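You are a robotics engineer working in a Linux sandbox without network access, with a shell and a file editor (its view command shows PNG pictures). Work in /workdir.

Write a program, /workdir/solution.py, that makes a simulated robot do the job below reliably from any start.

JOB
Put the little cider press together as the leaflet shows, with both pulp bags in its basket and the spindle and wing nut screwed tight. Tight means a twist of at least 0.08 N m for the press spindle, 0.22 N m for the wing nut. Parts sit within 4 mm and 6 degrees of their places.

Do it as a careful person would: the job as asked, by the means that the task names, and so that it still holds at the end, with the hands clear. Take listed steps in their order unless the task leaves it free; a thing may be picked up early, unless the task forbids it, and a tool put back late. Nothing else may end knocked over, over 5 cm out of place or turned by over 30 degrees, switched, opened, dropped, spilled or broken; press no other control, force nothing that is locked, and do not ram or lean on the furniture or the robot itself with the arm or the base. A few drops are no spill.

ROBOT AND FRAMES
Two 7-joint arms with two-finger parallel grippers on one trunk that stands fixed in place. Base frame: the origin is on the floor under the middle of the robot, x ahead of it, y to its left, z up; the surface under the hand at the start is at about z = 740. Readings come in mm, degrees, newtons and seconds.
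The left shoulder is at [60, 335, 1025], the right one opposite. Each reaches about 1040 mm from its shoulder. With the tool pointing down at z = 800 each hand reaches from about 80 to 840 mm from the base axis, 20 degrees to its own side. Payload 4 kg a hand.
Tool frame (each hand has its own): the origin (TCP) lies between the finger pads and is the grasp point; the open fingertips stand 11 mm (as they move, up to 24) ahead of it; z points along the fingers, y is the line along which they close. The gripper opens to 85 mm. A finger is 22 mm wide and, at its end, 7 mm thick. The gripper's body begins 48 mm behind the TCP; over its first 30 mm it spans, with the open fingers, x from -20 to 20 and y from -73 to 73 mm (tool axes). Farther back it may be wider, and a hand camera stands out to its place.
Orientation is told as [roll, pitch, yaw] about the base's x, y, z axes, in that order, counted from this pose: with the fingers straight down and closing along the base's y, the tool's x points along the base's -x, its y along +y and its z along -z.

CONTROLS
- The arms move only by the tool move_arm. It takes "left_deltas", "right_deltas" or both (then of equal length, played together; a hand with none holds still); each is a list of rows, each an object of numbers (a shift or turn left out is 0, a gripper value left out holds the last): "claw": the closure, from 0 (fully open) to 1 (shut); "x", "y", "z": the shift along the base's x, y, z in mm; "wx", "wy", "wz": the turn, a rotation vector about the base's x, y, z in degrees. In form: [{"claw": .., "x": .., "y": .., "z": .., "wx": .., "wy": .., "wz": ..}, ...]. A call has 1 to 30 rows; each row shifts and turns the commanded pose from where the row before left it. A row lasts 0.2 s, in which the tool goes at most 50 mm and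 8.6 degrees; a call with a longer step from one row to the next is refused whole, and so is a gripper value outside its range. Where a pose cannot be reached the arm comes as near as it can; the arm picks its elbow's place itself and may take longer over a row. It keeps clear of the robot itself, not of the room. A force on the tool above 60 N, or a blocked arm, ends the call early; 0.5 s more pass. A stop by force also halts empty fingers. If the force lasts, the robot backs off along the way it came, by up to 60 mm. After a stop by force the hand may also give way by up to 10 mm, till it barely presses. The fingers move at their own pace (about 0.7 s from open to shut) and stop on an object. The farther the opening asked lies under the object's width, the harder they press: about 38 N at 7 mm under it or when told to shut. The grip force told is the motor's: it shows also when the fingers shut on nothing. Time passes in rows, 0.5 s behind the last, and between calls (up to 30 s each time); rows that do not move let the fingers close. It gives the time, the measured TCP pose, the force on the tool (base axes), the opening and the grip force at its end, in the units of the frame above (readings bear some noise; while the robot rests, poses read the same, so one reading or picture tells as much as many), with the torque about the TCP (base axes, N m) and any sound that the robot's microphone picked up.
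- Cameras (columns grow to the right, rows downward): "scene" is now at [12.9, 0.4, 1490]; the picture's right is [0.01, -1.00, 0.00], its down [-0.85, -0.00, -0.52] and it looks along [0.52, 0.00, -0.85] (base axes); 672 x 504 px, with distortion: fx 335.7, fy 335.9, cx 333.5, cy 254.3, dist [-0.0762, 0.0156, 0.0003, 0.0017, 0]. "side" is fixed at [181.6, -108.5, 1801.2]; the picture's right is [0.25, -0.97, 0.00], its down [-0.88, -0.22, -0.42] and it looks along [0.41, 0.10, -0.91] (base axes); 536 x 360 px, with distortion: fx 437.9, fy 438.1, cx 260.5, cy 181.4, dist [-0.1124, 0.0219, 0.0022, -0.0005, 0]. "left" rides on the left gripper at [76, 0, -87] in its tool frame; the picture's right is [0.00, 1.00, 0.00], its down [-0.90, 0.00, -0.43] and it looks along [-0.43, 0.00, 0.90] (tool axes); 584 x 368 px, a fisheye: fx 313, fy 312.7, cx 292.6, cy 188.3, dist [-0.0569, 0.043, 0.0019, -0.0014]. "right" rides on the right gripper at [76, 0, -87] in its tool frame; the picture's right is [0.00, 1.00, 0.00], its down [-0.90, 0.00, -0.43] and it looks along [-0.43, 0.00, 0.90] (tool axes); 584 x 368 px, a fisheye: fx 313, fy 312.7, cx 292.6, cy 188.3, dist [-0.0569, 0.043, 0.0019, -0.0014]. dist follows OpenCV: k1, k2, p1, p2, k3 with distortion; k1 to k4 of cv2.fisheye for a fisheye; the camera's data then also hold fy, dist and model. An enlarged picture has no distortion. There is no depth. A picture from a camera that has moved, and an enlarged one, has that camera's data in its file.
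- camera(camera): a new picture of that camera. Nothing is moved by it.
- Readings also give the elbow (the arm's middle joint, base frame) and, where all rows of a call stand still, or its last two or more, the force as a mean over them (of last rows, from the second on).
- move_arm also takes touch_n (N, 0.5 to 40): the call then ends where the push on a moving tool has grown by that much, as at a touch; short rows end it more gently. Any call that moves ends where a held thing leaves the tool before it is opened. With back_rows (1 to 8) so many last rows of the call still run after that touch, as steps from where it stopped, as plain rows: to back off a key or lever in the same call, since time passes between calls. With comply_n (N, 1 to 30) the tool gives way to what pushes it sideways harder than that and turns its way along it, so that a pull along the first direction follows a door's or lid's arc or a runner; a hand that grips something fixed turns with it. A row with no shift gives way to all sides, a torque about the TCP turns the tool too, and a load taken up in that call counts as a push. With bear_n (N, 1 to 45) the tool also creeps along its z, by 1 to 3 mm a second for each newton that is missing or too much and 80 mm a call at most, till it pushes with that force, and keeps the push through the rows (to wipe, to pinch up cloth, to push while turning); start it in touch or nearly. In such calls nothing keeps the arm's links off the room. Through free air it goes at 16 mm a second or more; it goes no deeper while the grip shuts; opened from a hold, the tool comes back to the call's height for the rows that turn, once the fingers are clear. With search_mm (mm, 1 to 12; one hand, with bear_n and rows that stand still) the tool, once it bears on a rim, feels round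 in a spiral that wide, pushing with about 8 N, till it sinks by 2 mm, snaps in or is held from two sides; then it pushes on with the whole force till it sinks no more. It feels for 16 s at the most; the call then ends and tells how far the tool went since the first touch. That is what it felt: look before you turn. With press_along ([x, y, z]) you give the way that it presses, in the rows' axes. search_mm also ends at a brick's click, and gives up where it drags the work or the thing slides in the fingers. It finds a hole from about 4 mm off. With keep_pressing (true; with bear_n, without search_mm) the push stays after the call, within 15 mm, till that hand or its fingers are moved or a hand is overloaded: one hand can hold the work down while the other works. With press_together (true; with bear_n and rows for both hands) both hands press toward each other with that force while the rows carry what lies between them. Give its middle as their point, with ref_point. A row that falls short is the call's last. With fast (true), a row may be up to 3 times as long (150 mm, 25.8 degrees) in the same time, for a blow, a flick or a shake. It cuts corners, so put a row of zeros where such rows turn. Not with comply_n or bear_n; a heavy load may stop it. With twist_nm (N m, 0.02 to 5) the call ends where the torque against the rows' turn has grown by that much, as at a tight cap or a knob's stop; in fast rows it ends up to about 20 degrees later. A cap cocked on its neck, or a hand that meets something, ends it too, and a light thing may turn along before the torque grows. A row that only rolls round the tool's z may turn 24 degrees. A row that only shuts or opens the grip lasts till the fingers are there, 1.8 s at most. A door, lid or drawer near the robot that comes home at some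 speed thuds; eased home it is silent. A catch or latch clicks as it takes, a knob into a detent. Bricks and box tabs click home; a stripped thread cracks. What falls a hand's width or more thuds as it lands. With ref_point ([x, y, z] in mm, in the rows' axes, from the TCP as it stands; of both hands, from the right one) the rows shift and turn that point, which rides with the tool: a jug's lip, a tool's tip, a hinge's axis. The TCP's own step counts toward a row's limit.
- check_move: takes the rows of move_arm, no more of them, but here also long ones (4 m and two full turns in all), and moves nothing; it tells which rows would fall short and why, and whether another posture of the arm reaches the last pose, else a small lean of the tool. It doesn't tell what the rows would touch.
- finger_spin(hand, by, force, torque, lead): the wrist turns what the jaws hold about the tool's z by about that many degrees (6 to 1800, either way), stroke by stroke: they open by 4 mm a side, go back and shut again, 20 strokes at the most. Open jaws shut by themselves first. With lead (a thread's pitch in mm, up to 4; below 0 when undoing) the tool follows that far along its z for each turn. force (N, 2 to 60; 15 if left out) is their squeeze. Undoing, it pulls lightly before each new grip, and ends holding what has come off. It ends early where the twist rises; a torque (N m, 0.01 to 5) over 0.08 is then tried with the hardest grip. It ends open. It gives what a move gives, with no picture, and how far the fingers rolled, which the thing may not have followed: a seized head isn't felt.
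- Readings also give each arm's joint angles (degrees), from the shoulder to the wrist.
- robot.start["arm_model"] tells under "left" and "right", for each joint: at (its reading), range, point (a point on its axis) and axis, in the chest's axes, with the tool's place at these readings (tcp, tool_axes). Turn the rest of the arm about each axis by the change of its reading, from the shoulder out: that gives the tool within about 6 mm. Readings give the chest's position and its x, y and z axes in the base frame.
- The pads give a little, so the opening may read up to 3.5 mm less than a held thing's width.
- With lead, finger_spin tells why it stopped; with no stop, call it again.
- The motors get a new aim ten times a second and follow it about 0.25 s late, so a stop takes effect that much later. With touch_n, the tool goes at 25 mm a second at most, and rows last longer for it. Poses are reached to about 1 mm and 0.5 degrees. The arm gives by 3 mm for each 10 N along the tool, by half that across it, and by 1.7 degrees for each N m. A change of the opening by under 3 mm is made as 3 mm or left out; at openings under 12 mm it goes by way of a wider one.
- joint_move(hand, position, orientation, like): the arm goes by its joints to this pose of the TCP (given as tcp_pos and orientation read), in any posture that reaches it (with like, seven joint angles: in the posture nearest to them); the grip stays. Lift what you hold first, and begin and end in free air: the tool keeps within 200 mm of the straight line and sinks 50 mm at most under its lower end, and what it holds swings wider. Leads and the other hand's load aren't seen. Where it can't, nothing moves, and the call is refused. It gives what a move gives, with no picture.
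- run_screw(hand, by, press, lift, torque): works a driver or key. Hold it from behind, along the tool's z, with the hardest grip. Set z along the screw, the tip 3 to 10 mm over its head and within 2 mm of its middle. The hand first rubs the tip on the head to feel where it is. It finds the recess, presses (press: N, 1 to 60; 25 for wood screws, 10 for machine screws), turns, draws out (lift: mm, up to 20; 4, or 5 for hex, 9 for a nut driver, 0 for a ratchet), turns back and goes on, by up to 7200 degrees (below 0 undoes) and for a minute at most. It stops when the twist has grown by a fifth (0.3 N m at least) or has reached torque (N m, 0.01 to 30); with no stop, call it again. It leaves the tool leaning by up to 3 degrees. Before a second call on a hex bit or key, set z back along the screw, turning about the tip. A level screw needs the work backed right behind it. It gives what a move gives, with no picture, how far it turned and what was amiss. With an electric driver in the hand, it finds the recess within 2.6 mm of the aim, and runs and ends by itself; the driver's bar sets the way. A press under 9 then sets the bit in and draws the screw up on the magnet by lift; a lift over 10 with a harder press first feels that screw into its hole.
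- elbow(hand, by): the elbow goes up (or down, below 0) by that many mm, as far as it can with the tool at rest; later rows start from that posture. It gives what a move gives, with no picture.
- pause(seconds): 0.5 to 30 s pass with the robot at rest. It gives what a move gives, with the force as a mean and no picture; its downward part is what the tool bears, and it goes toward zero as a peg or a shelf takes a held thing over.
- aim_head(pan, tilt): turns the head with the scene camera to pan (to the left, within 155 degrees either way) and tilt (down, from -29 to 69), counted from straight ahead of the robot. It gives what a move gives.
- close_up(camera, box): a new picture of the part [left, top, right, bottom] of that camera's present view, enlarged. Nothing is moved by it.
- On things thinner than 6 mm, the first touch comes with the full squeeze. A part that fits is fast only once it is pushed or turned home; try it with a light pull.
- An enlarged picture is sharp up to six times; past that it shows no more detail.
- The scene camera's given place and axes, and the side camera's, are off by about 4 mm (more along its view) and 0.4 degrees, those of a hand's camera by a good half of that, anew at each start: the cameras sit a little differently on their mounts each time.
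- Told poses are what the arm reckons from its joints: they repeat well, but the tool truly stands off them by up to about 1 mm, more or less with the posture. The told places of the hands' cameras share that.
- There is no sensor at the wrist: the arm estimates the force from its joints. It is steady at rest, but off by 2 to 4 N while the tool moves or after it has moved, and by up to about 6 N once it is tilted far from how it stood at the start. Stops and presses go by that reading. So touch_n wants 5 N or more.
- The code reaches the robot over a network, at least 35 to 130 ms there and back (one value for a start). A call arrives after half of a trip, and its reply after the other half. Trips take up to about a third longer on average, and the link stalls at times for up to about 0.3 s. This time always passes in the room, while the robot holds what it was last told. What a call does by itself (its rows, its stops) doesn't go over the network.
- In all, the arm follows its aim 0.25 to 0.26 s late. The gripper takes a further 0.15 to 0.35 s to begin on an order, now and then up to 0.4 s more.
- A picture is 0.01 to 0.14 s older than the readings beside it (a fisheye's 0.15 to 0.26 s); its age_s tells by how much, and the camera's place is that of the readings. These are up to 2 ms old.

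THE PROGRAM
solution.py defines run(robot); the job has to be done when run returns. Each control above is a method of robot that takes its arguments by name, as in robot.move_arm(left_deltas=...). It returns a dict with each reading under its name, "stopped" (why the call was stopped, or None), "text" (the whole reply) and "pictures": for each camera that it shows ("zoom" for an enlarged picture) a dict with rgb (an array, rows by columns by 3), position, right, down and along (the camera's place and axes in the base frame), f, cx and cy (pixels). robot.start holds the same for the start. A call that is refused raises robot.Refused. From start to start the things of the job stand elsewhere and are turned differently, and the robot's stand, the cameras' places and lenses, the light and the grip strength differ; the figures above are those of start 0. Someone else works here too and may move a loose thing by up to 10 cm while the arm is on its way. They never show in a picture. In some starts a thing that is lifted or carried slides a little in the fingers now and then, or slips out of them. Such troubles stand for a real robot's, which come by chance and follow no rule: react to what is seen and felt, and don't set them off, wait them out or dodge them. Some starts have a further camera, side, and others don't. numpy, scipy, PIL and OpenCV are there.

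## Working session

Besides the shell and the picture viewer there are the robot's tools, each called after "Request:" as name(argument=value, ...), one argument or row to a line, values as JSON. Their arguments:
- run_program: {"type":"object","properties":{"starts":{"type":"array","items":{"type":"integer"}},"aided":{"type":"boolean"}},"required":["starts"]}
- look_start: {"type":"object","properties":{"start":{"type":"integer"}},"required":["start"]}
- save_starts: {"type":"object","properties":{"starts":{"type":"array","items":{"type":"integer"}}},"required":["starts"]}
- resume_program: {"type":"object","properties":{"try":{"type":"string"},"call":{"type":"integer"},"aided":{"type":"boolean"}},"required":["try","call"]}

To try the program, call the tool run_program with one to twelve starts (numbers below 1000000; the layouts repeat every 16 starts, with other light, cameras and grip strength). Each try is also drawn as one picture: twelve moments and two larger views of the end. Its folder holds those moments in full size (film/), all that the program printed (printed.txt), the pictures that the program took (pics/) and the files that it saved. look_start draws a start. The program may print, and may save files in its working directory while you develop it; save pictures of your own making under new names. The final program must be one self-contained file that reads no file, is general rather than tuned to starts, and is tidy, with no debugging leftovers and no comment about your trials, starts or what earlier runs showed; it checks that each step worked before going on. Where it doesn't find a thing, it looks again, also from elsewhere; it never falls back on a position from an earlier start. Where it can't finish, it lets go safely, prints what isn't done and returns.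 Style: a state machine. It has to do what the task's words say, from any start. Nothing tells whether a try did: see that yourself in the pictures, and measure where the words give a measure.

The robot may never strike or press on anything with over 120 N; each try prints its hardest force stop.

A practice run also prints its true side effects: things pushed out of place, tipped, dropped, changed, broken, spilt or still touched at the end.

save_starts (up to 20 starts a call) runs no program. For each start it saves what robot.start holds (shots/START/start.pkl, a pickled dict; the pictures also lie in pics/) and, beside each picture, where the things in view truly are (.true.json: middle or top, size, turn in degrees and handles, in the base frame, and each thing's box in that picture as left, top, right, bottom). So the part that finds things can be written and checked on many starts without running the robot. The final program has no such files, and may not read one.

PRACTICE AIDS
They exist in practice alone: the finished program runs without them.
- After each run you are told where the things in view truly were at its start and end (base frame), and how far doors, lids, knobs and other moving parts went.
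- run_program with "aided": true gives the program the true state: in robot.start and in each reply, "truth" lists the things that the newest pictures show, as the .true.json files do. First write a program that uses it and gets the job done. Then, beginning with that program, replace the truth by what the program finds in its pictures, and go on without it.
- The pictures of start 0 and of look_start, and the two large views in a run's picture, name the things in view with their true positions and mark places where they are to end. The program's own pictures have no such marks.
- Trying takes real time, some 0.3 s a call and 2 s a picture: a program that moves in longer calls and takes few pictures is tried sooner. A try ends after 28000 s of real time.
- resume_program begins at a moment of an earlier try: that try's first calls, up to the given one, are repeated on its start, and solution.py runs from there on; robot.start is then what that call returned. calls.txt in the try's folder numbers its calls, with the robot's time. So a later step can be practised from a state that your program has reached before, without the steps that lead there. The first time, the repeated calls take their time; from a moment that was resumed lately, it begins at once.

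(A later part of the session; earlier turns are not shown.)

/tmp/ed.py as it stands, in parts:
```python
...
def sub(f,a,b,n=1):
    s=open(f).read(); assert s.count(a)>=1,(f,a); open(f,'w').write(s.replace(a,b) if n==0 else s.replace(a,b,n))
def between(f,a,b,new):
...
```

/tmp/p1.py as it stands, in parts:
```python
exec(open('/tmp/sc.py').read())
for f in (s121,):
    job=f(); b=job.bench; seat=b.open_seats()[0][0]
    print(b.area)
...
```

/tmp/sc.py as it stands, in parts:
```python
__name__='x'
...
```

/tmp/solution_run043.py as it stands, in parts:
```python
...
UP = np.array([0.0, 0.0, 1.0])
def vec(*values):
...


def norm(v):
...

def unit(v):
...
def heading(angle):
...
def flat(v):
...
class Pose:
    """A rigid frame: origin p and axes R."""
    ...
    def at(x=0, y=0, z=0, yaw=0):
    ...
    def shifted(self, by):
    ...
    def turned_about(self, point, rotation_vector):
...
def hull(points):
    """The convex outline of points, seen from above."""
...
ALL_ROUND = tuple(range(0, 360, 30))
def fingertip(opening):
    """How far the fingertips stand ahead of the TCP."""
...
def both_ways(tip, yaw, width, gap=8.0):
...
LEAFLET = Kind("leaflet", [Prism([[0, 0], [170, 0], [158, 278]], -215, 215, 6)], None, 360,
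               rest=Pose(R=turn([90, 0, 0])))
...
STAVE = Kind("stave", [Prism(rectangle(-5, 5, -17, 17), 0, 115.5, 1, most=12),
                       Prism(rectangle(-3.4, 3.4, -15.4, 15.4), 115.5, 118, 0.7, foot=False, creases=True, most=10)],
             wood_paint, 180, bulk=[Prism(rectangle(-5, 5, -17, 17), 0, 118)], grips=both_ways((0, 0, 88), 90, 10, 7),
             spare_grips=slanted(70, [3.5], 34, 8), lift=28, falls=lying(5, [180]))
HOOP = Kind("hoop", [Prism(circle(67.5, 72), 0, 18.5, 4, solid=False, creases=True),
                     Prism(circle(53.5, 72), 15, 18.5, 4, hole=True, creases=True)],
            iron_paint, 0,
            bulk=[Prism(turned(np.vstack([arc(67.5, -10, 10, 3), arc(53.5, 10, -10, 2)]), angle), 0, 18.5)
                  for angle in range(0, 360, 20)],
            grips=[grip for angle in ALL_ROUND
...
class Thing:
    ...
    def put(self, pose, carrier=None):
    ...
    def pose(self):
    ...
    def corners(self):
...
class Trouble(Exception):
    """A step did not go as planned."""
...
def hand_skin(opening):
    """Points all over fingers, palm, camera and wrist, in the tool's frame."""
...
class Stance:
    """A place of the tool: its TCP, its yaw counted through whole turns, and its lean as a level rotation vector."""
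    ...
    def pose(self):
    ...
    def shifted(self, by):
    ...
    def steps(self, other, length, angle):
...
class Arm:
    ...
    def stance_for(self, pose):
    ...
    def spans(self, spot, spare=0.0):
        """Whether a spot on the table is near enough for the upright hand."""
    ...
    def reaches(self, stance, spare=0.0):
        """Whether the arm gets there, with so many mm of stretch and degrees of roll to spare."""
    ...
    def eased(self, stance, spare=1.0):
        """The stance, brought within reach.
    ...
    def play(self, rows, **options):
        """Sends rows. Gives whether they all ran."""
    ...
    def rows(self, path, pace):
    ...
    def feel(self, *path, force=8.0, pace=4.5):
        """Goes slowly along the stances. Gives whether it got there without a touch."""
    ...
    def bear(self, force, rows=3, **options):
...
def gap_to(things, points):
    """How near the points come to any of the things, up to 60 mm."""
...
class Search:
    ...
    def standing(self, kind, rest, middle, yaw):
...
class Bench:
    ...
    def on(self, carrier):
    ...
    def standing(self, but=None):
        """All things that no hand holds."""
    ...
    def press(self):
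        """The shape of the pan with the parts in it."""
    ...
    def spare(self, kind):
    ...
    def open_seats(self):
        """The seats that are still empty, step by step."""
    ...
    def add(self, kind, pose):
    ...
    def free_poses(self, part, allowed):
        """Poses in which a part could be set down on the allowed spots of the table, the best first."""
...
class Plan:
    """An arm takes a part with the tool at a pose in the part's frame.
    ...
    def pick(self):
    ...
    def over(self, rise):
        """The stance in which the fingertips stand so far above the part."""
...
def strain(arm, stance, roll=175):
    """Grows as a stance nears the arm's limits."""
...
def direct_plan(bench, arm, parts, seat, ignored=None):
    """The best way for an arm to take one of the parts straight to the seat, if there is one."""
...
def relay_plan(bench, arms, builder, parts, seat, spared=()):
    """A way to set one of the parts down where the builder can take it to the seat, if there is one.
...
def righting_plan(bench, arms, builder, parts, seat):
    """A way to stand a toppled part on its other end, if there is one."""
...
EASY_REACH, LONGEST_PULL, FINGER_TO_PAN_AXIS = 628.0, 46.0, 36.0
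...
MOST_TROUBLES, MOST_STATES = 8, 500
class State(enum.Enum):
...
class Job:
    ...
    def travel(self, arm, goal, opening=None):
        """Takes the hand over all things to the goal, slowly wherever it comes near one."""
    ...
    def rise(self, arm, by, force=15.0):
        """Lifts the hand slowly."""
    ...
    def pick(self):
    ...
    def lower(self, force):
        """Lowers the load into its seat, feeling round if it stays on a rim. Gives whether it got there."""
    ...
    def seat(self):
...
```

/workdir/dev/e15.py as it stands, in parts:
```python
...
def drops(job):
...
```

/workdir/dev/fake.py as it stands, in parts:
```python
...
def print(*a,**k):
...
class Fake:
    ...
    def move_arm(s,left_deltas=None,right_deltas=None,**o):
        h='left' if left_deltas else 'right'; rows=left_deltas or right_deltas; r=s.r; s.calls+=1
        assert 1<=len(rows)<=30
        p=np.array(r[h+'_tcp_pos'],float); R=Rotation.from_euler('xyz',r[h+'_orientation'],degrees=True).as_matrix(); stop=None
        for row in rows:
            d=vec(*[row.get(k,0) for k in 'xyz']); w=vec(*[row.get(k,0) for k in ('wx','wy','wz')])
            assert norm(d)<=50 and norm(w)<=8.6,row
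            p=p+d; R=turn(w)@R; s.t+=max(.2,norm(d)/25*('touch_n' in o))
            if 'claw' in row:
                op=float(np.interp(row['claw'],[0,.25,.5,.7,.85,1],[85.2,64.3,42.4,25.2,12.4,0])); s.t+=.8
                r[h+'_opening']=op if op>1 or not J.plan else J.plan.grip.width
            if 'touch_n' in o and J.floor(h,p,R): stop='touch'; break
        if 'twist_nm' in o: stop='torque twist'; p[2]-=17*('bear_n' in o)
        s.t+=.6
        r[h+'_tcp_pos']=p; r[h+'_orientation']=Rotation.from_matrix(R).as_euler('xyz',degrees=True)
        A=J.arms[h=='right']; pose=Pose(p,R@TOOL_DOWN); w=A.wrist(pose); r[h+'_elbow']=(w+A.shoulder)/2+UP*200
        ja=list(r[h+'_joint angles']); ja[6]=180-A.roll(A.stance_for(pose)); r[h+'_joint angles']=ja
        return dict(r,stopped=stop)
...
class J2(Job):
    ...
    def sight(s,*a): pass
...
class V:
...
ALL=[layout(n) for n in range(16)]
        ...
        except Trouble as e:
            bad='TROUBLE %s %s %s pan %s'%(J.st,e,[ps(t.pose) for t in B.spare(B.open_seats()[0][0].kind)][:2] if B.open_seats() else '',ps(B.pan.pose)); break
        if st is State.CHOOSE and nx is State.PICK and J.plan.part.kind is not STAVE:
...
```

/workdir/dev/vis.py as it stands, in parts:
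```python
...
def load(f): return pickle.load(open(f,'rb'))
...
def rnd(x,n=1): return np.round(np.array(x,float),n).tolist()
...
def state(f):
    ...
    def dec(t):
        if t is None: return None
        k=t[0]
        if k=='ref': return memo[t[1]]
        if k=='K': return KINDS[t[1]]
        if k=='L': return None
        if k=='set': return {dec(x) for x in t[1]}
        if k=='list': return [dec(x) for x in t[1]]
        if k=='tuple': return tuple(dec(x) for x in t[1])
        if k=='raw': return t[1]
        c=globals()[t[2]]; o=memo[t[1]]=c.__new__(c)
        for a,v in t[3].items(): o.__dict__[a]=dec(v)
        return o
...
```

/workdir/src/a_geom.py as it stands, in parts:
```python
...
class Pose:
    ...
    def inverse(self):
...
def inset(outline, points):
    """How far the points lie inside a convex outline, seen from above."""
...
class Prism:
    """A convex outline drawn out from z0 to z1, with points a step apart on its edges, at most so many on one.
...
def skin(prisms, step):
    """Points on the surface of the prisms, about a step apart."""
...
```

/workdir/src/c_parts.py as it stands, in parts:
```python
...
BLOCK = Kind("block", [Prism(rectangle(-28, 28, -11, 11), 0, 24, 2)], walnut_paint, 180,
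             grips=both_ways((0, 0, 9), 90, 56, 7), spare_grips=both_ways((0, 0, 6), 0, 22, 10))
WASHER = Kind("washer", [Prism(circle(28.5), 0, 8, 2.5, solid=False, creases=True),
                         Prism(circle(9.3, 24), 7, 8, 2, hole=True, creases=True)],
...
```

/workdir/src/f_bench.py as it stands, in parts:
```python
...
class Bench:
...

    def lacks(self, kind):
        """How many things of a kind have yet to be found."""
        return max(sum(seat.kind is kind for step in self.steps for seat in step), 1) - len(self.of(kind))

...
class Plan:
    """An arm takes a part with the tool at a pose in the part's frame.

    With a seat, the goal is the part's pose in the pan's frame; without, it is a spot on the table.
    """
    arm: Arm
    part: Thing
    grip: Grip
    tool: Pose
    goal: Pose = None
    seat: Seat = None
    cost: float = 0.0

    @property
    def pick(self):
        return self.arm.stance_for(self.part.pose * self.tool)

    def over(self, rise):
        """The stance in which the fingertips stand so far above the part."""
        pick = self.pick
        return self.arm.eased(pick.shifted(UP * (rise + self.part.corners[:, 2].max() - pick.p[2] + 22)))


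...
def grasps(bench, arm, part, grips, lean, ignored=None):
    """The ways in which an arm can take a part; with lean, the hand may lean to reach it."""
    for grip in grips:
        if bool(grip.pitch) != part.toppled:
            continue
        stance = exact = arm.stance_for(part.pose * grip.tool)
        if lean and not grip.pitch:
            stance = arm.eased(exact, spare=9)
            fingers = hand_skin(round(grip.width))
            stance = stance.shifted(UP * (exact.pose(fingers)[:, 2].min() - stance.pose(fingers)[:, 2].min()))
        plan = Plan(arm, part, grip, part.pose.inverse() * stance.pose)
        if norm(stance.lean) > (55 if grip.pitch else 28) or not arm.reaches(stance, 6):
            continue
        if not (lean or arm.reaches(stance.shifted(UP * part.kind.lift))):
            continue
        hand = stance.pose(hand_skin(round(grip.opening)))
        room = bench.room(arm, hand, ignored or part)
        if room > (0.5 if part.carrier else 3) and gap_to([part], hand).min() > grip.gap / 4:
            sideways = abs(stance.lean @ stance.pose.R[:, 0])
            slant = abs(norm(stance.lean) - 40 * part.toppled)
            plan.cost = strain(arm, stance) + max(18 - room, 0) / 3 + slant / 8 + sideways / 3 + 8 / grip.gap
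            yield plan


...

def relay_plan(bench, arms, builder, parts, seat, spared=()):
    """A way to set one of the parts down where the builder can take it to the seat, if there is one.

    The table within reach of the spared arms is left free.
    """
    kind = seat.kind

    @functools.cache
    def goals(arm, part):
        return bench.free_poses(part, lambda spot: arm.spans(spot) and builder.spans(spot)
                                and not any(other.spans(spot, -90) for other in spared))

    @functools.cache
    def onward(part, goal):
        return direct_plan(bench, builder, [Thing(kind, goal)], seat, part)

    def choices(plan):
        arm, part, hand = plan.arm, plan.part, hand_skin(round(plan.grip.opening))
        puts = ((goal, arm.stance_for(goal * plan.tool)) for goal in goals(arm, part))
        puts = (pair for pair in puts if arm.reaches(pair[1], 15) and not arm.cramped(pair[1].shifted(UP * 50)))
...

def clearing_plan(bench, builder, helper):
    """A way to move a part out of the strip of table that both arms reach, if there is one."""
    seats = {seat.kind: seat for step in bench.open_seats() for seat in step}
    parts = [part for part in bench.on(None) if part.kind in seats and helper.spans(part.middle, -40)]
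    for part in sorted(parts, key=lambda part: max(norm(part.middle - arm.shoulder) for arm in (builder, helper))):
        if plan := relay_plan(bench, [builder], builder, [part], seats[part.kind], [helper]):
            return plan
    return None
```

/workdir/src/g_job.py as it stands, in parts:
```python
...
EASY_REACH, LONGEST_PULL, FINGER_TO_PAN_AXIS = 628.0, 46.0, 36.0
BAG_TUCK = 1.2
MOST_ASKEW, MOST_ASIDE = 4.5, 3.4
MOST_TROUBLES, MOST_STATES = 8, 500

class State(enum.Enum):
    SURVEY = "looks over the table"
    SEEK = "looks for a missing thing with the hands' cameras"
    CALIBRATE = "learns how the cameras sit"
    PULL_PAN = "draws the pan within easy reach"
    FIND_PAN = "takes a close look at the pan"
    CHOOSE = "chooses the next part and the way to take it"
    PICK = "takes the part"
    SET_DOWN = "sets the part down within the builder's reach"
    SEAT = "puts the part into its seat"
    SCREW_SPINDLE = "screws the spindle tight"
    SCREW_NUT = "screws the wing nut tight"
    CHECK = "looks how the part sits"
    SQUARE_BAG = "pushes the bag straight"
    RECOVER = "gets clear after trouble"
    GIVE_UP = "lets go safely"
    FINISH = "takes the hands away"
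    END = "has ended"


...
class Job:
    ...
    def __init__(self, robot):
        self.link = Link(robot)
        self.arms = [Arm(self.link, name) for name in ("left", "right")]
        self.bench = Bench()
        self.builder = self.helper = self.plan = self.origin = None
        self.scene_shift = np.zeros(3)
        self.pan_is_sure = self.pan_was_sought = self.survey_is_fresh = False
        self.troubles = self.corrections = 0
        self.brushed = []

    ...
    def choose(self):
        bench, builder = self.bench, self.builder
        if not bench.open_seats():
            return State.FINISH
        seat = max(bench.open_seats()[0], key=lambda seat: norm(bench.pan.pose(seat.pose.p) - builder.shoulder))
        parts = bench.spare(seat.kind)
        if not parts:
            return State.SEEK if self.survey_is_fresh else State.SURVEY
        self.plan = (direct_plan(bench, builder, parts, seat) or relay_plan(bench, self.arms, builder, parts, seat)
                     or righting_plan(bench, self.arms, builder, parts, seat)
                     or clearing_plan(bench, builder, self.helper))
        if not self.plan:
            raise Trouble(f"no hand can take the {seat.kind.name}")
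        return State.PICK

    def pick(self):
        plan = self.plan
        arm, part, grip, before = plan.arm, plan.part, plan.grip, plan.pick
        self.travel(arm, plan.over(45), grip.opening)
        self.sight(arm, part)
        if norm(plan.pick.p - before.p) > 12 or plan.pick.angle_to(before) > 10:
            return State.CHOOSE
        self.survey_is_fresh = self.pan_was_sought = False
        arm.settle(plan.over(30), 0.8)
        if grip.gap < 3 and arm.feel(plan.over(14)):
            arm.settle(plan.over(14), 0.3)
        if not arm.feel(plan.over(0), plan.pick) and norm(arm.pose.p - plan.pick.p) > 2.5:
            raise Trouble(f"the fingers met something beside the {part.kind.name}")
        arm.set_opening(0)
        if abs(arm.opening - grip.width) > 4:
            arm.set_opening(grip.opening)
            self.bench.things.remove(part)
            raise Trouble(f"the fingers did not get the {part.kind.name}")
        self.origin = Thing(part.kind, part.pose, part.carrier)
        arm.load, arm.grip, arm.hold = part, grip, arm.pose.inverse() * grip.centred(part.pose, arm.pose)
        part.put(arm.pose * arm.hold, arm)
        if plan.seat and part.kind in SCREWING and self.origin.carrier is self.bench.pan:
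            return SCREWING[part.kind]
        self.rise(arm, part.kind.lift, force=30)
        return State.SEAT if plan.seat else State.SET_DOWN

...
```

View /tmp/o.png

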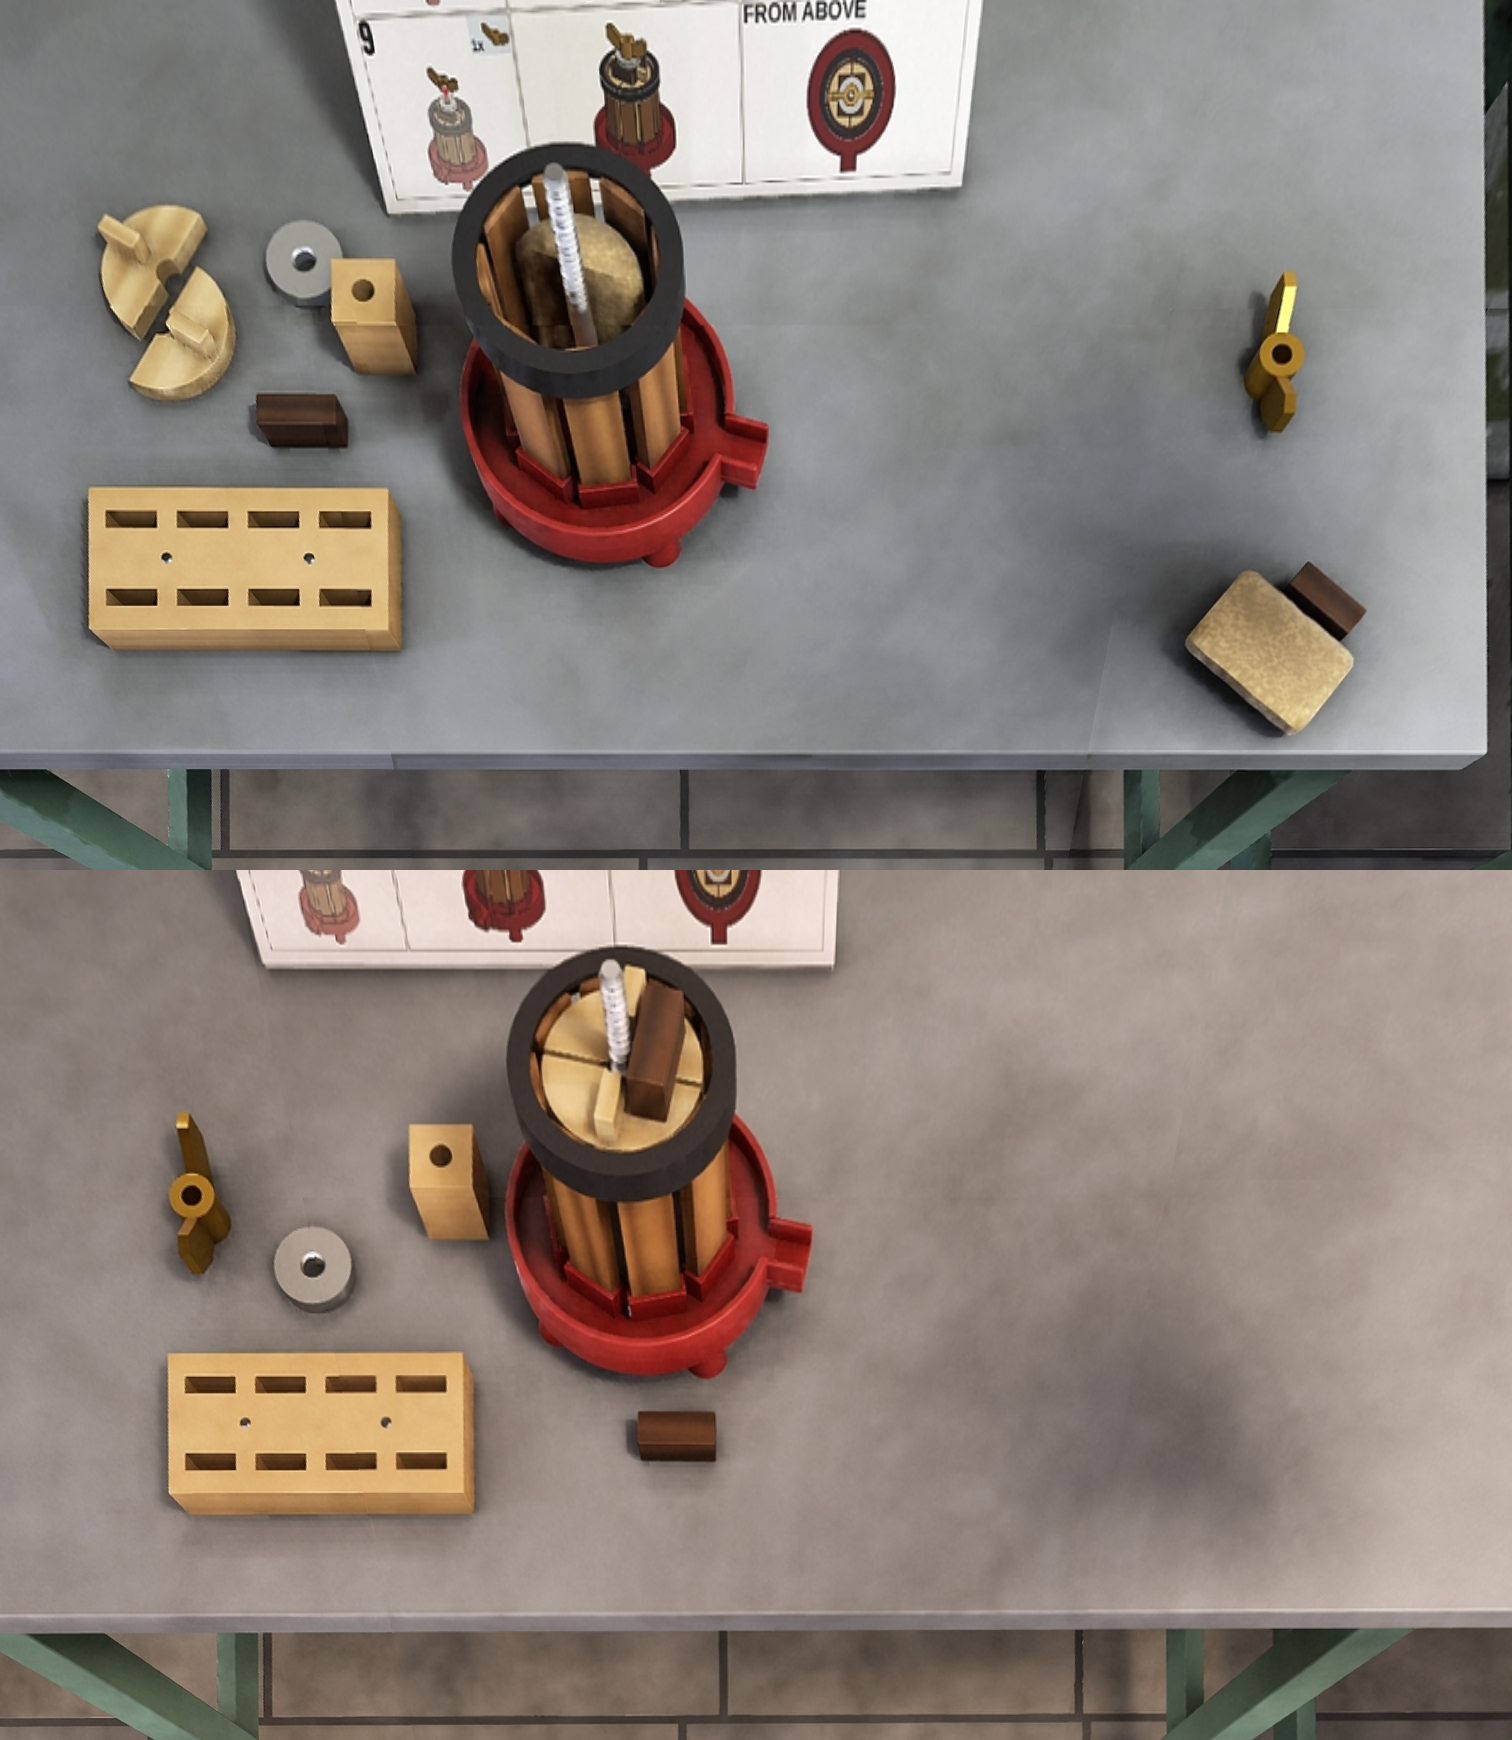

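```bash
cd /workdir && cat /tmp/ed.py && cat > /tmp/e1.py <<'E'
exec(open('/tmp/ed.py').read())
sub(F,'''    """The ways in which an arm can take a part; with lean, the hand may lean to reach it."""
    for grip in grips:
        if bool(grip.pitch) != part.toppled:
            continue
        stance = exact = arm.stance_for(part.pose * grip.tool)
        if lean and not grip.pitch:
            stance = arm.eased(exact, spare=9)
''','''    """The ways in which an arm can take a part; with lean, the hand may lean to reach it or to pass a neighbour."""
    for grip, tilt in itertools.product(grips, (0, 15, -15) if lean and not part.toppled else (0,)):
        if bool(grip.pitch) != part.toppled:
            continue
        stance = exact = arm.stance_for(part.pose * grip.tool)
        if lean and not grip.pitch:
            tilted = exact.pose.turned_about(part.pose(grip.tip), exact.pose.R[:, 1] * tilt)
            stance = arm.eased(arm.stance_for(tilted), spare=9)
''')
sub(F,'''def relay_plan(bench, arms, builder, parts, seat, spared=()):
    """A way to set one of the parts down where the builder can take it to the seat, if there is one.

    The table within reach of the spared arms is left free.
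    """
    kind = seat.kind

    @functools.cache
    def goals(arm, part):
        return bench.free_poses(part, lambda spot: arm.spans(spot) and builder.spans(spot)
                                and not any(other.spans(spot, -90) for other in spared))
''','''def relay_plan(bench, arms, builder, parts, seat, allowed=lambda spot: True):
    """A way to set one of the parts down on an allowed spot where the builder can take it to the seat, if any."""
    kind = seat.kind

    @functools.cache
    def goals(arm, part):
        return bench.free_poses(part, lambda spot: arm.spans(spot) and builder.spans(spot) and allowed(spot))
''')
between(F,'def clearing_plan(','    return None\n' ,'') if False else None
s=open(F).read(); i=s.index('def clearing_plan(')
s=s[:i]+'''def freeing_plan(bench, arms, builder, parts):
    """A way to move a part away that lies close beside one of these, if there is one."""
    points = np.vstack([part.pose(part.kind.skin) for part in parts])
    gaps = {other: gap_to([other], points).min() for other in bench.waiting() if other not in parts}
    for other in sorted((other for other in gaps if gaps[other] < 45), key=gaps.get):
        if plan := relay_plan(bench, arms, builder, [other], bench.seat_for(other.kind),
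                              lambda spot: all(norm(spot - part.middle) > 150 for part in parts)):
            return plan
    return None


def clearing_plan(bench, builder, helper):
    """A way to move a part out of the strip of table that both arms reach, if there is one."""
    parts = [part for part in bench.waiting() if helper.spans(part.middle, -40)]
    for part in sorted(parts, key=lambda part: max(norm(part.middle - arm.shoulder) for arm in (builder, helper))):
        if plan := relay_plan(bench, [builder], builder, [part], bench.seat_for(part.kind),
                              lambda spot: not helper.spans(spot, -90)):
            return plan
    return None
'''
open(F,'w').write(s)
sub(F,'''    def lacks(self, kind):''','''    def seat_for(self, kind):
        return next((seat for step in self.open_seats() for seat in step if seat.kind is kind), None)

    def waiting(self):
        """The parts on the table that have yet to go into the press."""
        return [thing for thing in self.on(None) if self.seat_for(thing.kind)]

    def lacks(self, kind):''')
sub(G,'''                     or clearing_plan(bench, builder, self.helper))''','''                     or freeing_plan(bench, self.arms, builder, parts) or clearing_plan(bench, builder, self.helper))''')
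sub(C,'''             grips=both_ways((0, 0, 9), 90, 56, 7), spare_grips=both_ways((0, 0, 6), 0, 22, 10))''','''             grips=both_ways((0, 0, 9), 90, 56, 7),
             spare_grips=both_ways((0, 0, 6), 0, 22, 10) + both_ways((0, 7, 7), 90, 56) + both_ways((0, -7, 7), 90, 56))''')
E
python3 /tmp/e1.py && cat src/[a-z]_*.py > /tmp/cur.py && cat dev/vis.py | head -20 && sed -i 's/for f in (s121,)/for f in (s120,s121)/' /tmp/p1.py && timeout 500 python3 /tmp/p1.py | grep -v "reach"
```

```text
import os; os.chdir('/workdir')
def sub(f,a,b,n=1):
    s=open(f).read(); assert s.count(a)>=1,(f,a); open(f,'w').write(s.replace(a,b) if n==0 else s.replace(a,b,n))
def between(f,a,b,new):
    s=open(f).read(); i=s.index(a); j=s.index(b,i) if b else len(s); open(f,'w').write(s[:i]+new+s[j:])
A,B,C,D,E,F,G=['src/'+n+'.py' for n in ('a_geom','b_vision','c_parts','d_arm','e_search','f_bench','g_job')]; W='dev/wrap.py'
import sys,pickle,glob
for f in sorted(glob.glob('/workdir/src/[a-z]_*.py')): exec(compile(open(f).read(),f,'exec'))
def load(f): return pickle.load(open(f,'rb'))
def draw(view,prisms,pose,im=None,col=(0,255,0),sc=1):
    if im is None: im=cv2.resize(view.rgb[:,:,::-1],None,fx=sc,fy=sc,interpolation=cv2.INTER_CUBIC).copy()
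    P,_,_,_=contour(prisms,pose,view.eye); P=pose(P); P=P[view.shows(P)]
    for u in view.project(P): cv2.circle(im,tuple(np.round(((u+.5)*sc-.5)*16).astype(int)),14,col,-1,cv2.LINE_AA,4)
    return im
def ps(p): return '(%.1f %.1f %.1f yaw %.1f tilt %.1f)'%(*p.p,p.yaw,p.tilt)
def ortho(v,pose,z,half,sc,gain=1.,grid=10):
    n=int(2*half*sc); g=(np.arange(n)+.5)/sc-half; u,w=np.meshgrid(g,-g)
    im=sample(v.rgb,v.project(pose(np.dstack([u,w,np.full_like(u,z)]))))[:,:,::-1]
    im=np.clip(im*float(gain),0,255).astype(np.uint8).copy()
    if grid:
        for x in np.arange(-int(half//grid)*grid,half,grid):
            for y in np.arange(-int(half//grid)*grid,half,grid): cv2.circle(im,(int((x+half)*sc),int((half-y)*sc)),1 if (x and y) else 2,(0,255,0),-1)
    return im
def tri(obs):
    A=np.zeros((3,3));b=np.zeros(3)
    for v,uv in obs:
shift [10.0, -7.5, 0.0]
  pan (588.4 103.6 740.0 yaw -15.6 tilt 0.0) [585.2, 92.0, 779.0]
  rack (493.8 361.0 740.0 yaw 0.2 tilt 0.0) [493.8, 361.0, 753.0]
  leaflet (774.0 50.6 740.0 yaw 3.0 tilt 90.0) [858.9, 55.0, 879.0]
  spindle holder (670.9 266.9 740.0 yaw -1.0 tilt 0.0) [670.9, 266.9, 760.0]
  pulp bag (395.3 -412.0 757.8 yaw 59.7 tilt 90.0) [428.9, -372.3, 757.8]
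  board (676.3 425.6 740.0 yaw -121.4 tilt 0.0) [663.6, 404.8, 753.5]
  board (713.5 422.1 740.0 yaw 59.3 tilt 0.0) [725.9, 443.0, 753.5]
  block (604.4 322.9 740.0 yaw 87.0 tilt 0.0) [604.4, 322.9, 752.0]
  block (468.4 -417.4 740.0 yaw 49.0 tilt 0.0) [468.4, -417.4, 752.0]
  wing nut (643.8 -384.9 740.0 yaw -0.8 tilt 0.0) [643.8, -384.9, 757.2]
  washer (726.1 323.8 740.0 yaw 0.0 tilt 0.0) [726.1, 323.8, 744.0]
[[ 782.26306152  435.42486572]
 [ 781.23754883  447.14611816]
 [ 778.19226074  458.51123047]
 [ 773.21972656  469.17486572]
 [ 766.4710083   478.8130188 ]
 [ 758.15118408  487.13284302]
 [ 748.51306152  493.88156128]
 [ 737.84936523  498.85409546]
 [ 726.48431396  501.89938354]
 [ 714.76306152  502.92486572]
 [ 367.86141968  502.92486572]
 [ 367.86141968 -445.77813721]
 [ 458.32009888 -445.77813721]
 [ 692.69335938 -390.09362793]
 [ 693.74578857 -389.7767334 ]
 [ 781.23754883  423.70361328]]
State.PICK Plan(arm=<x.Arm object at 0x7efd5d4e6350>, part=<x.Thing object at 0x7efd5b394fa0>, grip=Grip(tip=(0, -7, 7), yaw=90, width=56, gap=8.0, pitch=0.0), tool=<x.Pose object at 0x7efd5b39e870>, goal=<x.Pose object at 0x7efd5b3ffad0>, seat=None, cost=np.float64(2.7991420748715683))
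shift [6.7, -4.6, 0.0]
  pan (624.0 75.0 740.0 yaw -12.3 tilt 0.0) [621.4, 63.3, 779.0]
  rack (494.7 309.2 740.0 yaw 0.3 tilt 0.0) [494.7, 309.2, 753.0]
  leaflet (847.7 151.4 740.0 yaw 0.0 tilt 90.0) [932.7, 151.4, 879.0]
  spindle holder (670.4 215.6 740.0 yaw -0.4 tilt 0.0) [670.4, 215.6, 760.0]
  block (494.7 52.6 740.0 yaw 91.3 tilt 0.0) [494.7, 52.6, 752.0]
  wing nut (660.8 400.0 740.0 yaw 0.9 tilt 0.0) [660.8, 400.0, 757.2]
  washer (623.0 320.1 740.0 yaw 0.0 tilt 0.0) [623.0, 320.1, 744.0]
[[ 791.47991943  -69.86807251]
 [ 752.97845459  412.25021362]
 [ 751.95300293  423.97146606]
 [ 748.90771484  435.33657837]
 [ 743.93518066  446.00021362]
 [ 737.1864624   455.63839722]
 [ 728.86663818  463.95822144]
 [ 719.22845459  470.7069397 ]
 [ 708.56481934  475.67947388]
 [ 697.19970703  478.72473145]
 [ 685.47845459  479.75021362]
 [ 371.64501953  479.75021362]
 [ 371.64501953 -347.78210449]
 [ 508.95230103 -347.78210449]
 [ 515.09204102 -347.5680542 ]
 [ 521.15307617 -346.56503296]
 [ 527.03448486 -344.78970337]
 [ 532.63818359 -342.271698  ]
 [ 537.87097168 -339.05288696]
 [ 542.64556885 -335.1869812 ]
 [ 689.20202637 -216.09751892]
 [ 784.40924072  -95.67995453]
 [ 789.93096924  -83.31815338]]
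State.PICK Plan(arm=<x.Arm object at 0x7efd5d4d6520>, part=<x.Thing object at 0x7efd5b395c50>, grip=Grip(tip=(0, 7, 7), yaw=270, width=56, gap=8.0, pitch=0.0), tool=<x.Pose object at 0x7efd5b3fd850>, goal=<x.Pose object at 0x7efd5acec0b0>, seat=None, cost=np.float64(2.9502609519311243))
```

```bash
cd /workdir && cat > dev/drops.py <<'E'
"""Drops a part somewhere on its way and sees whether the planner gets it into its seat."""
import sys
args=sys.argv[1:]; sys.argv=['x','none']
exec(open('/workdir/dev/fake.py').read().split("RUNS=0")[0])
RUNS=1
def case(seed,kinds):
    g=np.random.default_rng(seed); n=int(g.integers(16)); L=ALL[n]
    global J,B,R
    R=Fake(load(f'/workdir/shots/{n}/start.pkl')); J=J2(R); B=J.bench; B.overview=V()
    for k,p in L: B.add(k,p)
    c=L[0][1].p; o=hull(np.vstack([t.corners for t in B.things])); B.area=hull(np.vstack([o,o*[0,1]+[c[0]-120,0]]))
    B.add(LEAFLET,Pose.at(c[0]+360,c[1]-250,740)*LEAFLET.rest)
    J.builder,J.helper=J.arms; J.pan_is_sure=True
    span=flat(J.builder.shoulder-B.pan.pose.p); B.pan.put(B.pan.pose.shifted(unit(span)*np.clip(norm(span)-EASY_REACH,0,46)))
    kind=kinds[g.integers(len(kinds))]
    for step in B.steps:
        todo=step if step[0].kind is not kind else step[:g.integers(len(step))]
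        for seat in todo:
            t=B.spare(seat.kind)[g.integers(len(B.spare(seat.kind)))]; t.put(B.pan.pose*seat.pose,B.pan); t.seat=seat
        if step[0].kind is kind: break
    part=B.spare(kind)[0]; a=flat(part.middle); b=flat(B.pan.pose.p)
    if not J.builder.spans(a):
        mid=vec(g.uniform(430,560),g.uniform(-130,0),0); a,b=(a,mid) if g.random()<.5 else (mid,b)
    for _ in range(50):
        p=a+(b-a)*g.random()
        if norm(p-flat(B.pan.pose.p))>85: break
    p=p+vec(*g.normal(0,22,2),0); yaw=g.uniform(0,360); way=heading(g.uniform(0,360))
    if norm(p-flat(B.pan.pose.p))<130: way=unit(p-flat(B.pan.pose.p))
    rest=kind.falls[g.integers(len(kind.falls))] if kind is STAVE or (kind.falls and g.random()<.75) else Pose()
    extra=abs(g.normal(0,12))
    for i in range(200):
        pose=Pose.at(yaw=yaw)*rest; pose=pose.shifted(flat(p+way*i*2-pose(kind.middle))+UP*740)
        pts=pose(kind.skin)
        if gap_to(B.standing(part),np.vstack([pts,pts*[1,1,0]+UP*770])).min()>0.5+extra*(i>0): break
    part.put(pose)
    if pose(kind.middle)[0]<c[0]-110: return None
    gaps=sorted((round(gap_to([t],pts).min()),t.kind.name) for t in B.standing(part) if gap_to([t],pts).min()<45 and not t.carrier)
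    st=State.SURVEY; log=[]; bad='LONG'
    for i in range(70):
        J.st=st.name.lower()
        try: nx=getattr(J,J.st)()
        except Trouble as e:
            bad='TROUBLE %s %s'%(J.st,e); break
        if st is State.CHOOSE and nx is State.PICK and not J.plan.seat:
            P=J.plan; log.append('%s:%s>L%.0f'%(P.part.kind.name[-5:],P.arm.name[0],norm(P.pick.lean)))
        if nx is State.SHOVE if hasattr(State,'SHOVE') else False: log.append('shove')
        if part.seat or (nx is State.CHECK and J.plan.part is part): bad=''; break
        if nx is State.CHOOSE and len(B.spare(kind))>1:
            for t in B.spare(kind):
                if t is not part and kind is STAVE and len(B.spare(kind))>1:
                    seat=B.open_seats()[0][0]; t.put(B.pan.pose*seat.pose,B.pan); t.seat=seat
        st=nx
    builtins.print(seed,n,kind.name,'lying'*(rest is not Pose() and pose.tilt>60),rnd(pose(kind.middle)[:2],0),'rpan %.0f'%norm(flat(pose(kind.middle)-B.pan.pose.p)),gaps,bad or 'ok',' '.join(log),flush=True)
    return not bad
if __name__=='__main__':
    kinds=[globals()[k] for k in args[0].split(',')]
    seeds=range(int(args[1]),int(args[2])) if args[1]!='-' else map(int,args[2:])
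    res=[case(s,kinds) for s in seeds]; res=[r for r in res if r is not None]; builtins.print(sum(res),'of',len(res))
E
(timeout 400 python3 dev/drops.py HOOP,BOARD,BLOCK,BLOCK,WASHER,NUT 0 90 > /tmp/d1.txt 2>&1 &  timeout 400 python3 dev/drops.py BAG,BAG,STAVE 100 170 > /tmp/d2.txt 2>&1; wait); grep -v " ok" /tmp/d1.txt /tmp/d2.txt; wc -l /tmp/d1.txt /tmp/d2.txt
```

```text
/tmp/d1.txt:4 11 wing nut  [570.0, 70.0] rpan 128 [(19, 'pan')] TROUBLE choose no hand can take the wing nut 
/tmp/d1.txt:28 10 wing nut  [520.0, 49.0] rpan 120 [(11, 'pan')] TROUBLE choose no hand can take the wing nut 
/tmp/d1.txt:87 of 89
/tmp/d2.txt:101 4 stave lying [653.0, 274.0] rpan 211 [(9, 'spindle holder')] LONG block:l>L0 board:l>L0 board:l>L0 board:l>L0 p bag:l>L0 p bag:l>L0 p bag:l>L0 p bag:l>L0 p bag:l>L0 p bag:l>L0 p bag:l>L0 p bag:l>L0 p bag:l>L0 p bag:l>L0 p bag:l>L0 p bag:l>L0 p bag:l>L0 p bag:l>L0 p bag:l>L0 p bag:l>L0 p bag:l>L0 p bag:l>L0 p bag:l>L0
/tmp/d2.txt:104 11 stave lying [467.0, 428.0] rpan 269 [(4, 'rack')] TROUBLE set_down the left hand has no free way board:l>L0
/tmp/d2.txt:105 4 pulp bag lying [446.0, 366.0] rpan 264 [(0, 'rack')] LONG p bag:r>L0 block:l>L0 board:l>L0 board:l>L0 asher:l>L0 asher:l>L0 asher:l>L0 asher:l>L0 asher:l>L0 asher:l>L0 asher:l>L0 asher:l>L0 asher:l>L0 asher:l>L0 asher:l>L0 asher:l>L0 asher:l>L0 asher:l>L0 asher:l>L0 asher:l>L0 asher:l>L0 asher:l>L0
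/tmp/d2.txt:107 1 pulp bag lying [643.0, 119.0] rpan 140 [(5, 'pan')] TROUBLE choose no hand can take the pulp bag block:l>L0 board:l>L0 block:l>L0 block:l>L0 block:l>L0 asher:l>L15 g nut:l>L12 board:l>L20
/tmp/d2.txt:119 6 stave lying [750.0, 296.0] rpan 207 [(3, 'spindle holder'), (33, 'hoop')] LONG board:l>L0 block:l>L0 block:l>L0 block:l>L0 block:l>L0 block:l>L0 block:l>L0 block:l>L0 block:l>L0 block:l>L0 block:l>L0 block:l>L0 block:l>L0 block:l>L0 block:l>L0 block:l>L0 block:l>L0 block:l>L0 block:l>L0 block:l>L0 block:l>L0 block:l>L0 block:l>L0
/tmp/d2.txt:121 4 pulp bag lying [531.0, -46.0] rpan 159 [(21, 'pan')] TROUBLE choose no hand can take the pulp bag block:l>L0 board:l>L0 board:l>L0 asher:l>L0 g nut:l>L19 block:l>L21
/tmp/d2.txt:122 13 stave lying [564.0, 156.0] rpan 114 [(14, 'pan'), (32, 'rack'), (33, 'spindle holder')] TROUBLE choose no hand can take the stave board:l>L0 board:l>L0 block:l>L15 p bag:l>L0 asher:l>L15 p bag:l>L22
/tmp/d2.txt:125 7 stave lying [397.0, 285.0] rpan 307 [(18, 'rack')] TROUBLE set_down the right hand has no free way stave:r>L30
/tmp/d2.txt:141 6 stave lying [537.0, 272.0] rpan 123 [(12, 'rack'), (17, 'pan')] LONG board:l>L0 block:l>L0 block:l>L15 board:l>L0 p bag:l>L3 p bag:l>L0 p bag:l>L0 p bag:l>L0 p bag:l>L0 p bag:l>L0 p bag:l>L0 p bag:l>L0 p bag:l>L0 p bag:l>L0 p bag:l>L0 p bag:l>L0 p bag:l>L0 p bag:l>L0 p bag:l>L0 p bag:l>L0 p bag:l>L0 p bag:l>L0 p bag:l>L0
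/tmp/d2.txt:142 0 pulp bag lying [686.0, 9.0] rpan 155 [(3, 'pan')] LONG board:l>L0 block:l>L15 g nut:l>L23 g nut:l>L0 g nut:l>L0 g nut:l>L0 g nut:l>L0 g nut:l>L0 g nut:l>L0 g nut:l>L0 g nut:l>L0 g nut:l>L0 g nut:l>L0 g nut:l>L0 g nut:l>L0 g nut:l>L0 g nut:l>L0 g nut:l>L0 g nut:l>L0 g nut:l>L0 g nut:l>L0 g nut:l>L0 g nut:l>L0
/tmp/d2.txt:144 5 stave lying [490.0, 250.0] rpan 142 [(18, 'rack'), (24, 'pan'), (30, 'spindle holder')] LONG asher:l>L0 asher:l>L0 asher:l>L0 asher:l>L0 asher:l>L0 asher:l>L0 asher:l>L0 asher:l>L0 asher:l>L0 asher:l>L0 asher:l>L0 asher:l>L0 asher:l>L0 asher:l>L0 asher:l>L0 asher:l>L0 asher:l>L0 asher:l>L0 asher:l>L0 asher:l>L0 asher:l>L0 asher:l>L0 asher:l>L0
/tmp/d2.txt:145 8 pulp bag lying [483.0, 347.0] rpan 265 [(0, 'rack')] LONG board:l>L0 asher:l>L0 block:l>L15 board:l>L22 board:l>L0 board:l>L0 board:l>L0 board:l>L0 board:l>L0 board:l>L0 board:l>L0 board:l>L0 board:l>L0 board:l>L0 board:l>L0 board:l>L0 board:l>L0 board:l>L0 board:l>L0 board:l>L0 board:l>L0 board:l>L0 board:l>L0
/tmp/d2.txt:153 11 stave lying [588.0, 329.0] rpan 136 [(2, 'rack'), (19, 'pan')] TROUBLE set_down the left hand has no free way board:l>L0
   90 /tmp/d1.txt
   51 /tmp/d2.txt
  141 total
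```

```bash
cd /workdir && cp -r src /tmp/src_bak12 && cat > /tmp/e2.py <<'E'
exec(open('/tmp/ed.py').read())
between(F,'def freeing_plan(','def clearing_plan(','''def fetching_plan(bench, arms, builder, parts, seat):
    """A way to take one of the parts to the seat or toward it, if there is one."""
    return (direct_plan(bench, builder, parts, seat) or relay_plan(bench, arms, builder, parts, seat)
            or righting_plan(bench, arms, builder, parts, seat))


def drags(bench, arms, part, shift):
    """The ways in which shut fingers can bear on a part's middle and draw it along by a shift."""
    for arm, yaw, tilt in itertools.product(arms, ALL_ROUND, (0, 15, -15)):
        tool = Stance(part.middle + UP * fingertip(0), yaw).pose.turned_about(part.middle, heading(yaw + 90) * tilt)
        start = arm.eased(arm.stance_for(tool), spare=15)
        stances = start.steps(start.shifted(shift), 30, 8) + [start]
        if norm(start.lean) < 25 and all(arm.reaches(stance, 6) for stance in stances):
            room = bench.room(arm, np.vstack([stance.pose(hand_skin(0)) for stance in stances]), part)
            if room > 3:
                cost = strain(arm, start) + max(18 - room, 0) / 3 + norm(start.lean) / 8
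                yield Plan(arm, part, None, part.pose.inverse() * start.pose, part.pose.shifted(shift), cost=cost)


def dragging_plan(bench, arms, builder, part, seat):
    """A way to draw a low part out from among its neighbours to where a hand can take it, if there is one."""
    pose, others = part.pose, bench.standing(part)
    if part.carrier or part.kind is HOOP or part.corners[:, 2].max() > bench.level + 45:
        return None
    outline = skin([Prism(hull(part.corners), bench.level + 4, bench.level + 25)], 7)

    def contacts(shift):
        return (gap_to(others, outline + shift) < 1.5).sum()

    shifts = [heading(angle) * length for angle in range(0, 360, 15) for length in (40, 70, 110, 160)]
    shifts = [shift for shift in shifts if inset(bench.area, outline + shift).min() > 5
              and all(contacts(shift * share) <= contacts(0) for share in np.linspace(0, 1, 9))]
    for shift in sorted(shifts, key=lambda shift: norm(shift) / 5 - gap_to(others, outline + shift).min())[:20]:
        part.put(pose.shifted(shift))
        takeable = fetching_plan(bench, arms, builder, [part], seat)
        part.put(pose)
        if takeable and (plans := list(drags(bench, arms, part, shift))):
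            return min(plans, key=lambda plan: plan.cost)
    return None


''')
sub(F,'''    With a seat, the goal is the part's pose in the pan's frame; without, it is a spot on the table.
''','''    With a seat, the goal is the part's pose in the pan's frame; without, it is a spot on the table. Without a grip,
    the part is dragged there.
''')
between(G,'        self.plan = (direct_plan(bench, builder, parts, seat) or','    def pick(self):','''        self.plan = fetching_plan(bench, self.arms, builder, parts, seat)
        if not self.plan and self.detours < MOST_DETOURS:
            self.detours += 1
            plans = (dragging_plan(bench, self.arms, builder, part, seat) for part in parts)
            self.plan = next(filter(None, plans), None) or clearing_plan(bench, builder, self.helper)
        if not self.plan:
            raise Trouble(f"no hand can take the {seat.kind.name}")
        return State.PICK if self.plan.grip else State.DRAG

    def drag(self):
        plan = self.plan
        arm, shift = plan.arm, plan.goal.p - plan.part.pose.p
        self.travel(arm, plan.over(45), 0)
        self.sight(arm, plan.part)
        arm.feel(plan.over(0), plan.pick, force=6)
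        arm.bear(DRAG_PUSH, press_along=[0, 0, -1])
        arm.play(arm.rows([arm.goal.shifted(shift)], 6), bear_n=DRAG_PUSH, press_along=[0, 0, -1])
        self.rise(arm, 45)
        return State.SURVEY

''')
sub(G,'''    PICK = "takes the part"
''','''    DRAG = "drags the part clear of its neighbours"
    PICK = "takes the part"
''')
sub(G,'MOST_TROUBLES, MOST_STATES = 8, 500','MOST_TROUBLES, MOST_DETOURS, MOST_STATES = 8, 8, 500')
sub(G,'BAG_TUCK = 1.2','BAG_TUCK, DRAG_PUSH = 1.2, 12.0')
sub(G,'self.troubles = self.corrections = 0','self.troubles = self.corrections = self.detours = 0',0)
s=open('dev/drops.py').read()
s=s.replace("if nx is State.SHOVE if hasattr(State,'SHOVE') else False: log.append('shove')","if st is State.DRAG: log.append('drag %s %.0f L%.0f'%(J.plan.arm.name[0],norm(J.plan.goal.p-J.plan.part.pose.p),norm(J.plan.pick.lean))); J.plan.part.put(J.plan.goal)")
open('dev/drops.py','w').write(s)
sub('dev/fake.py',"r[h+'_opening']=op if op>1 or not J.plan else","r[h+'_opening']=op if op>1 or not J.plan or not J.plan.grip else")
E
python3 /tmp/e2.py && grep -n "def inset" -A8 src/a_geom.py; (timeout 400 python3 dev/drops.py HOOP,BOARD,BLOCK,BLOCK,WASHER,NUT - 4 28 > /tmp/d1.txt 2>&1;  timeout 400 python3 dev/drops.py BAG,BAG,STAVE - 101 104 105 107 119 121 >> /tmp/d1.txt 2>&1 &  timeout 400 python3 dev/drops.py BAG,BAG,STAVE - 122 125 141 142 144 145 153 > /tmp/d2.txt 2>&1; wait); cat /tmp/d1.txt /tmp/d2.txt
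```

```text
133:def inset(outline, points):
134-    """How far the points lie inside a convex outline, seen from above."""
135-    normals = unit((np.roll(outline, -1, 0) - outline)[:, ::-1] * [1, -1])
136-    return ((normals * outline).sum(1) - points[..., :2] @ normals.T).min(-1)
137-
138-
139-def turned(outline, angle):
140-    return outline @ turn_z(angle)[:2, :2].T
141-
4 11 wing nut  [570.0, 70.0] rpan 128 [(19, 'pan')] ok drag l 40 L15
28 10 wing nut  [520.0, 49.0] rpan 120 [(11, 'pan')] ok drag l 70 L15
2 of 2
101 4 stave lying [653.0, 274.0] rpan 211 [(9, 'spindle holder')] ok drag l 40 L0 stave:l>L30
104 11 stave lying [467.0, 428.0] rpan 269 [(4, 'rack')] ok drag l 40 L0 stave:l>L30
105 4 pulp bag lying [446.0, 366.0] rpan 264 [(0, 'rack')] TROUBLE choose no hand can take the pulp bag p bag:r>L0 block:l>L0 board:l>L0 board:l>L0 asher:l>L0 g nut:l>L19 block:l>L21
107 1 pulp bag lying [643.0, 119.0] rpan 140 [(5, 'pan')] ok drag l 110 L0 p bag:r>L41
119 6 stave lying [750.0, 296.0] rpan 207 [(3, 'spindle holder'), (33, 'hoop')] TROUBLE set_down the left hand has no free way board:l>L0 block:l>L0 block:l>L15 board:l>L0
121 4 pulp bag lying [531.0, -46.0] rpan 159 [(21, 'pan')] ok drag r 40 L0 p bag:r>L41
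4 of 6
122 13 stave lying [564.0, 156.0] rpan 114 [(14, 'pan'), (32, 'rack'), (33, 'spindle holder')] ok drag l 40 L15 stave:l>L30
125 7 stave lying [397.0, 285.0] rpan 307 [(18, 'rack')] TROUBLE set_down the right hand has no free way stave:r>L30
141 6 stave lying [537.0, 272.0] rpan 123 [(12, 'rack'), (17, 'pan')] TROUBLE set_down the right hand has no free way drag l 40 L15 stave:r>L40
142 0 pulp bag lying [686.0, 9.0] rpan 155 [(3, 'pan')] ok drag l 70 L15 p bag:r>L31
144 5 stave lying [490.0, 250.0] rpan 142 [(18, 'rack'), (24, 'pan'), (30, 'spindle holder')] ok drag l 110 L0 stave:r>L30
145 8 pulp bag lying [483.0, 347.0] rpan 265 [(0, 'rack')] TROUBLE choose no hand can take the pulp bag board:l>L0 asher:l>L0 block:l>L15 board:l>L22
153 11 stave lying [588.0, 329.0] rpan 136 [(2, 'rack'), (19, 'pan')] ok drag l 110 L15 stave:r>L40
4 of 7
```

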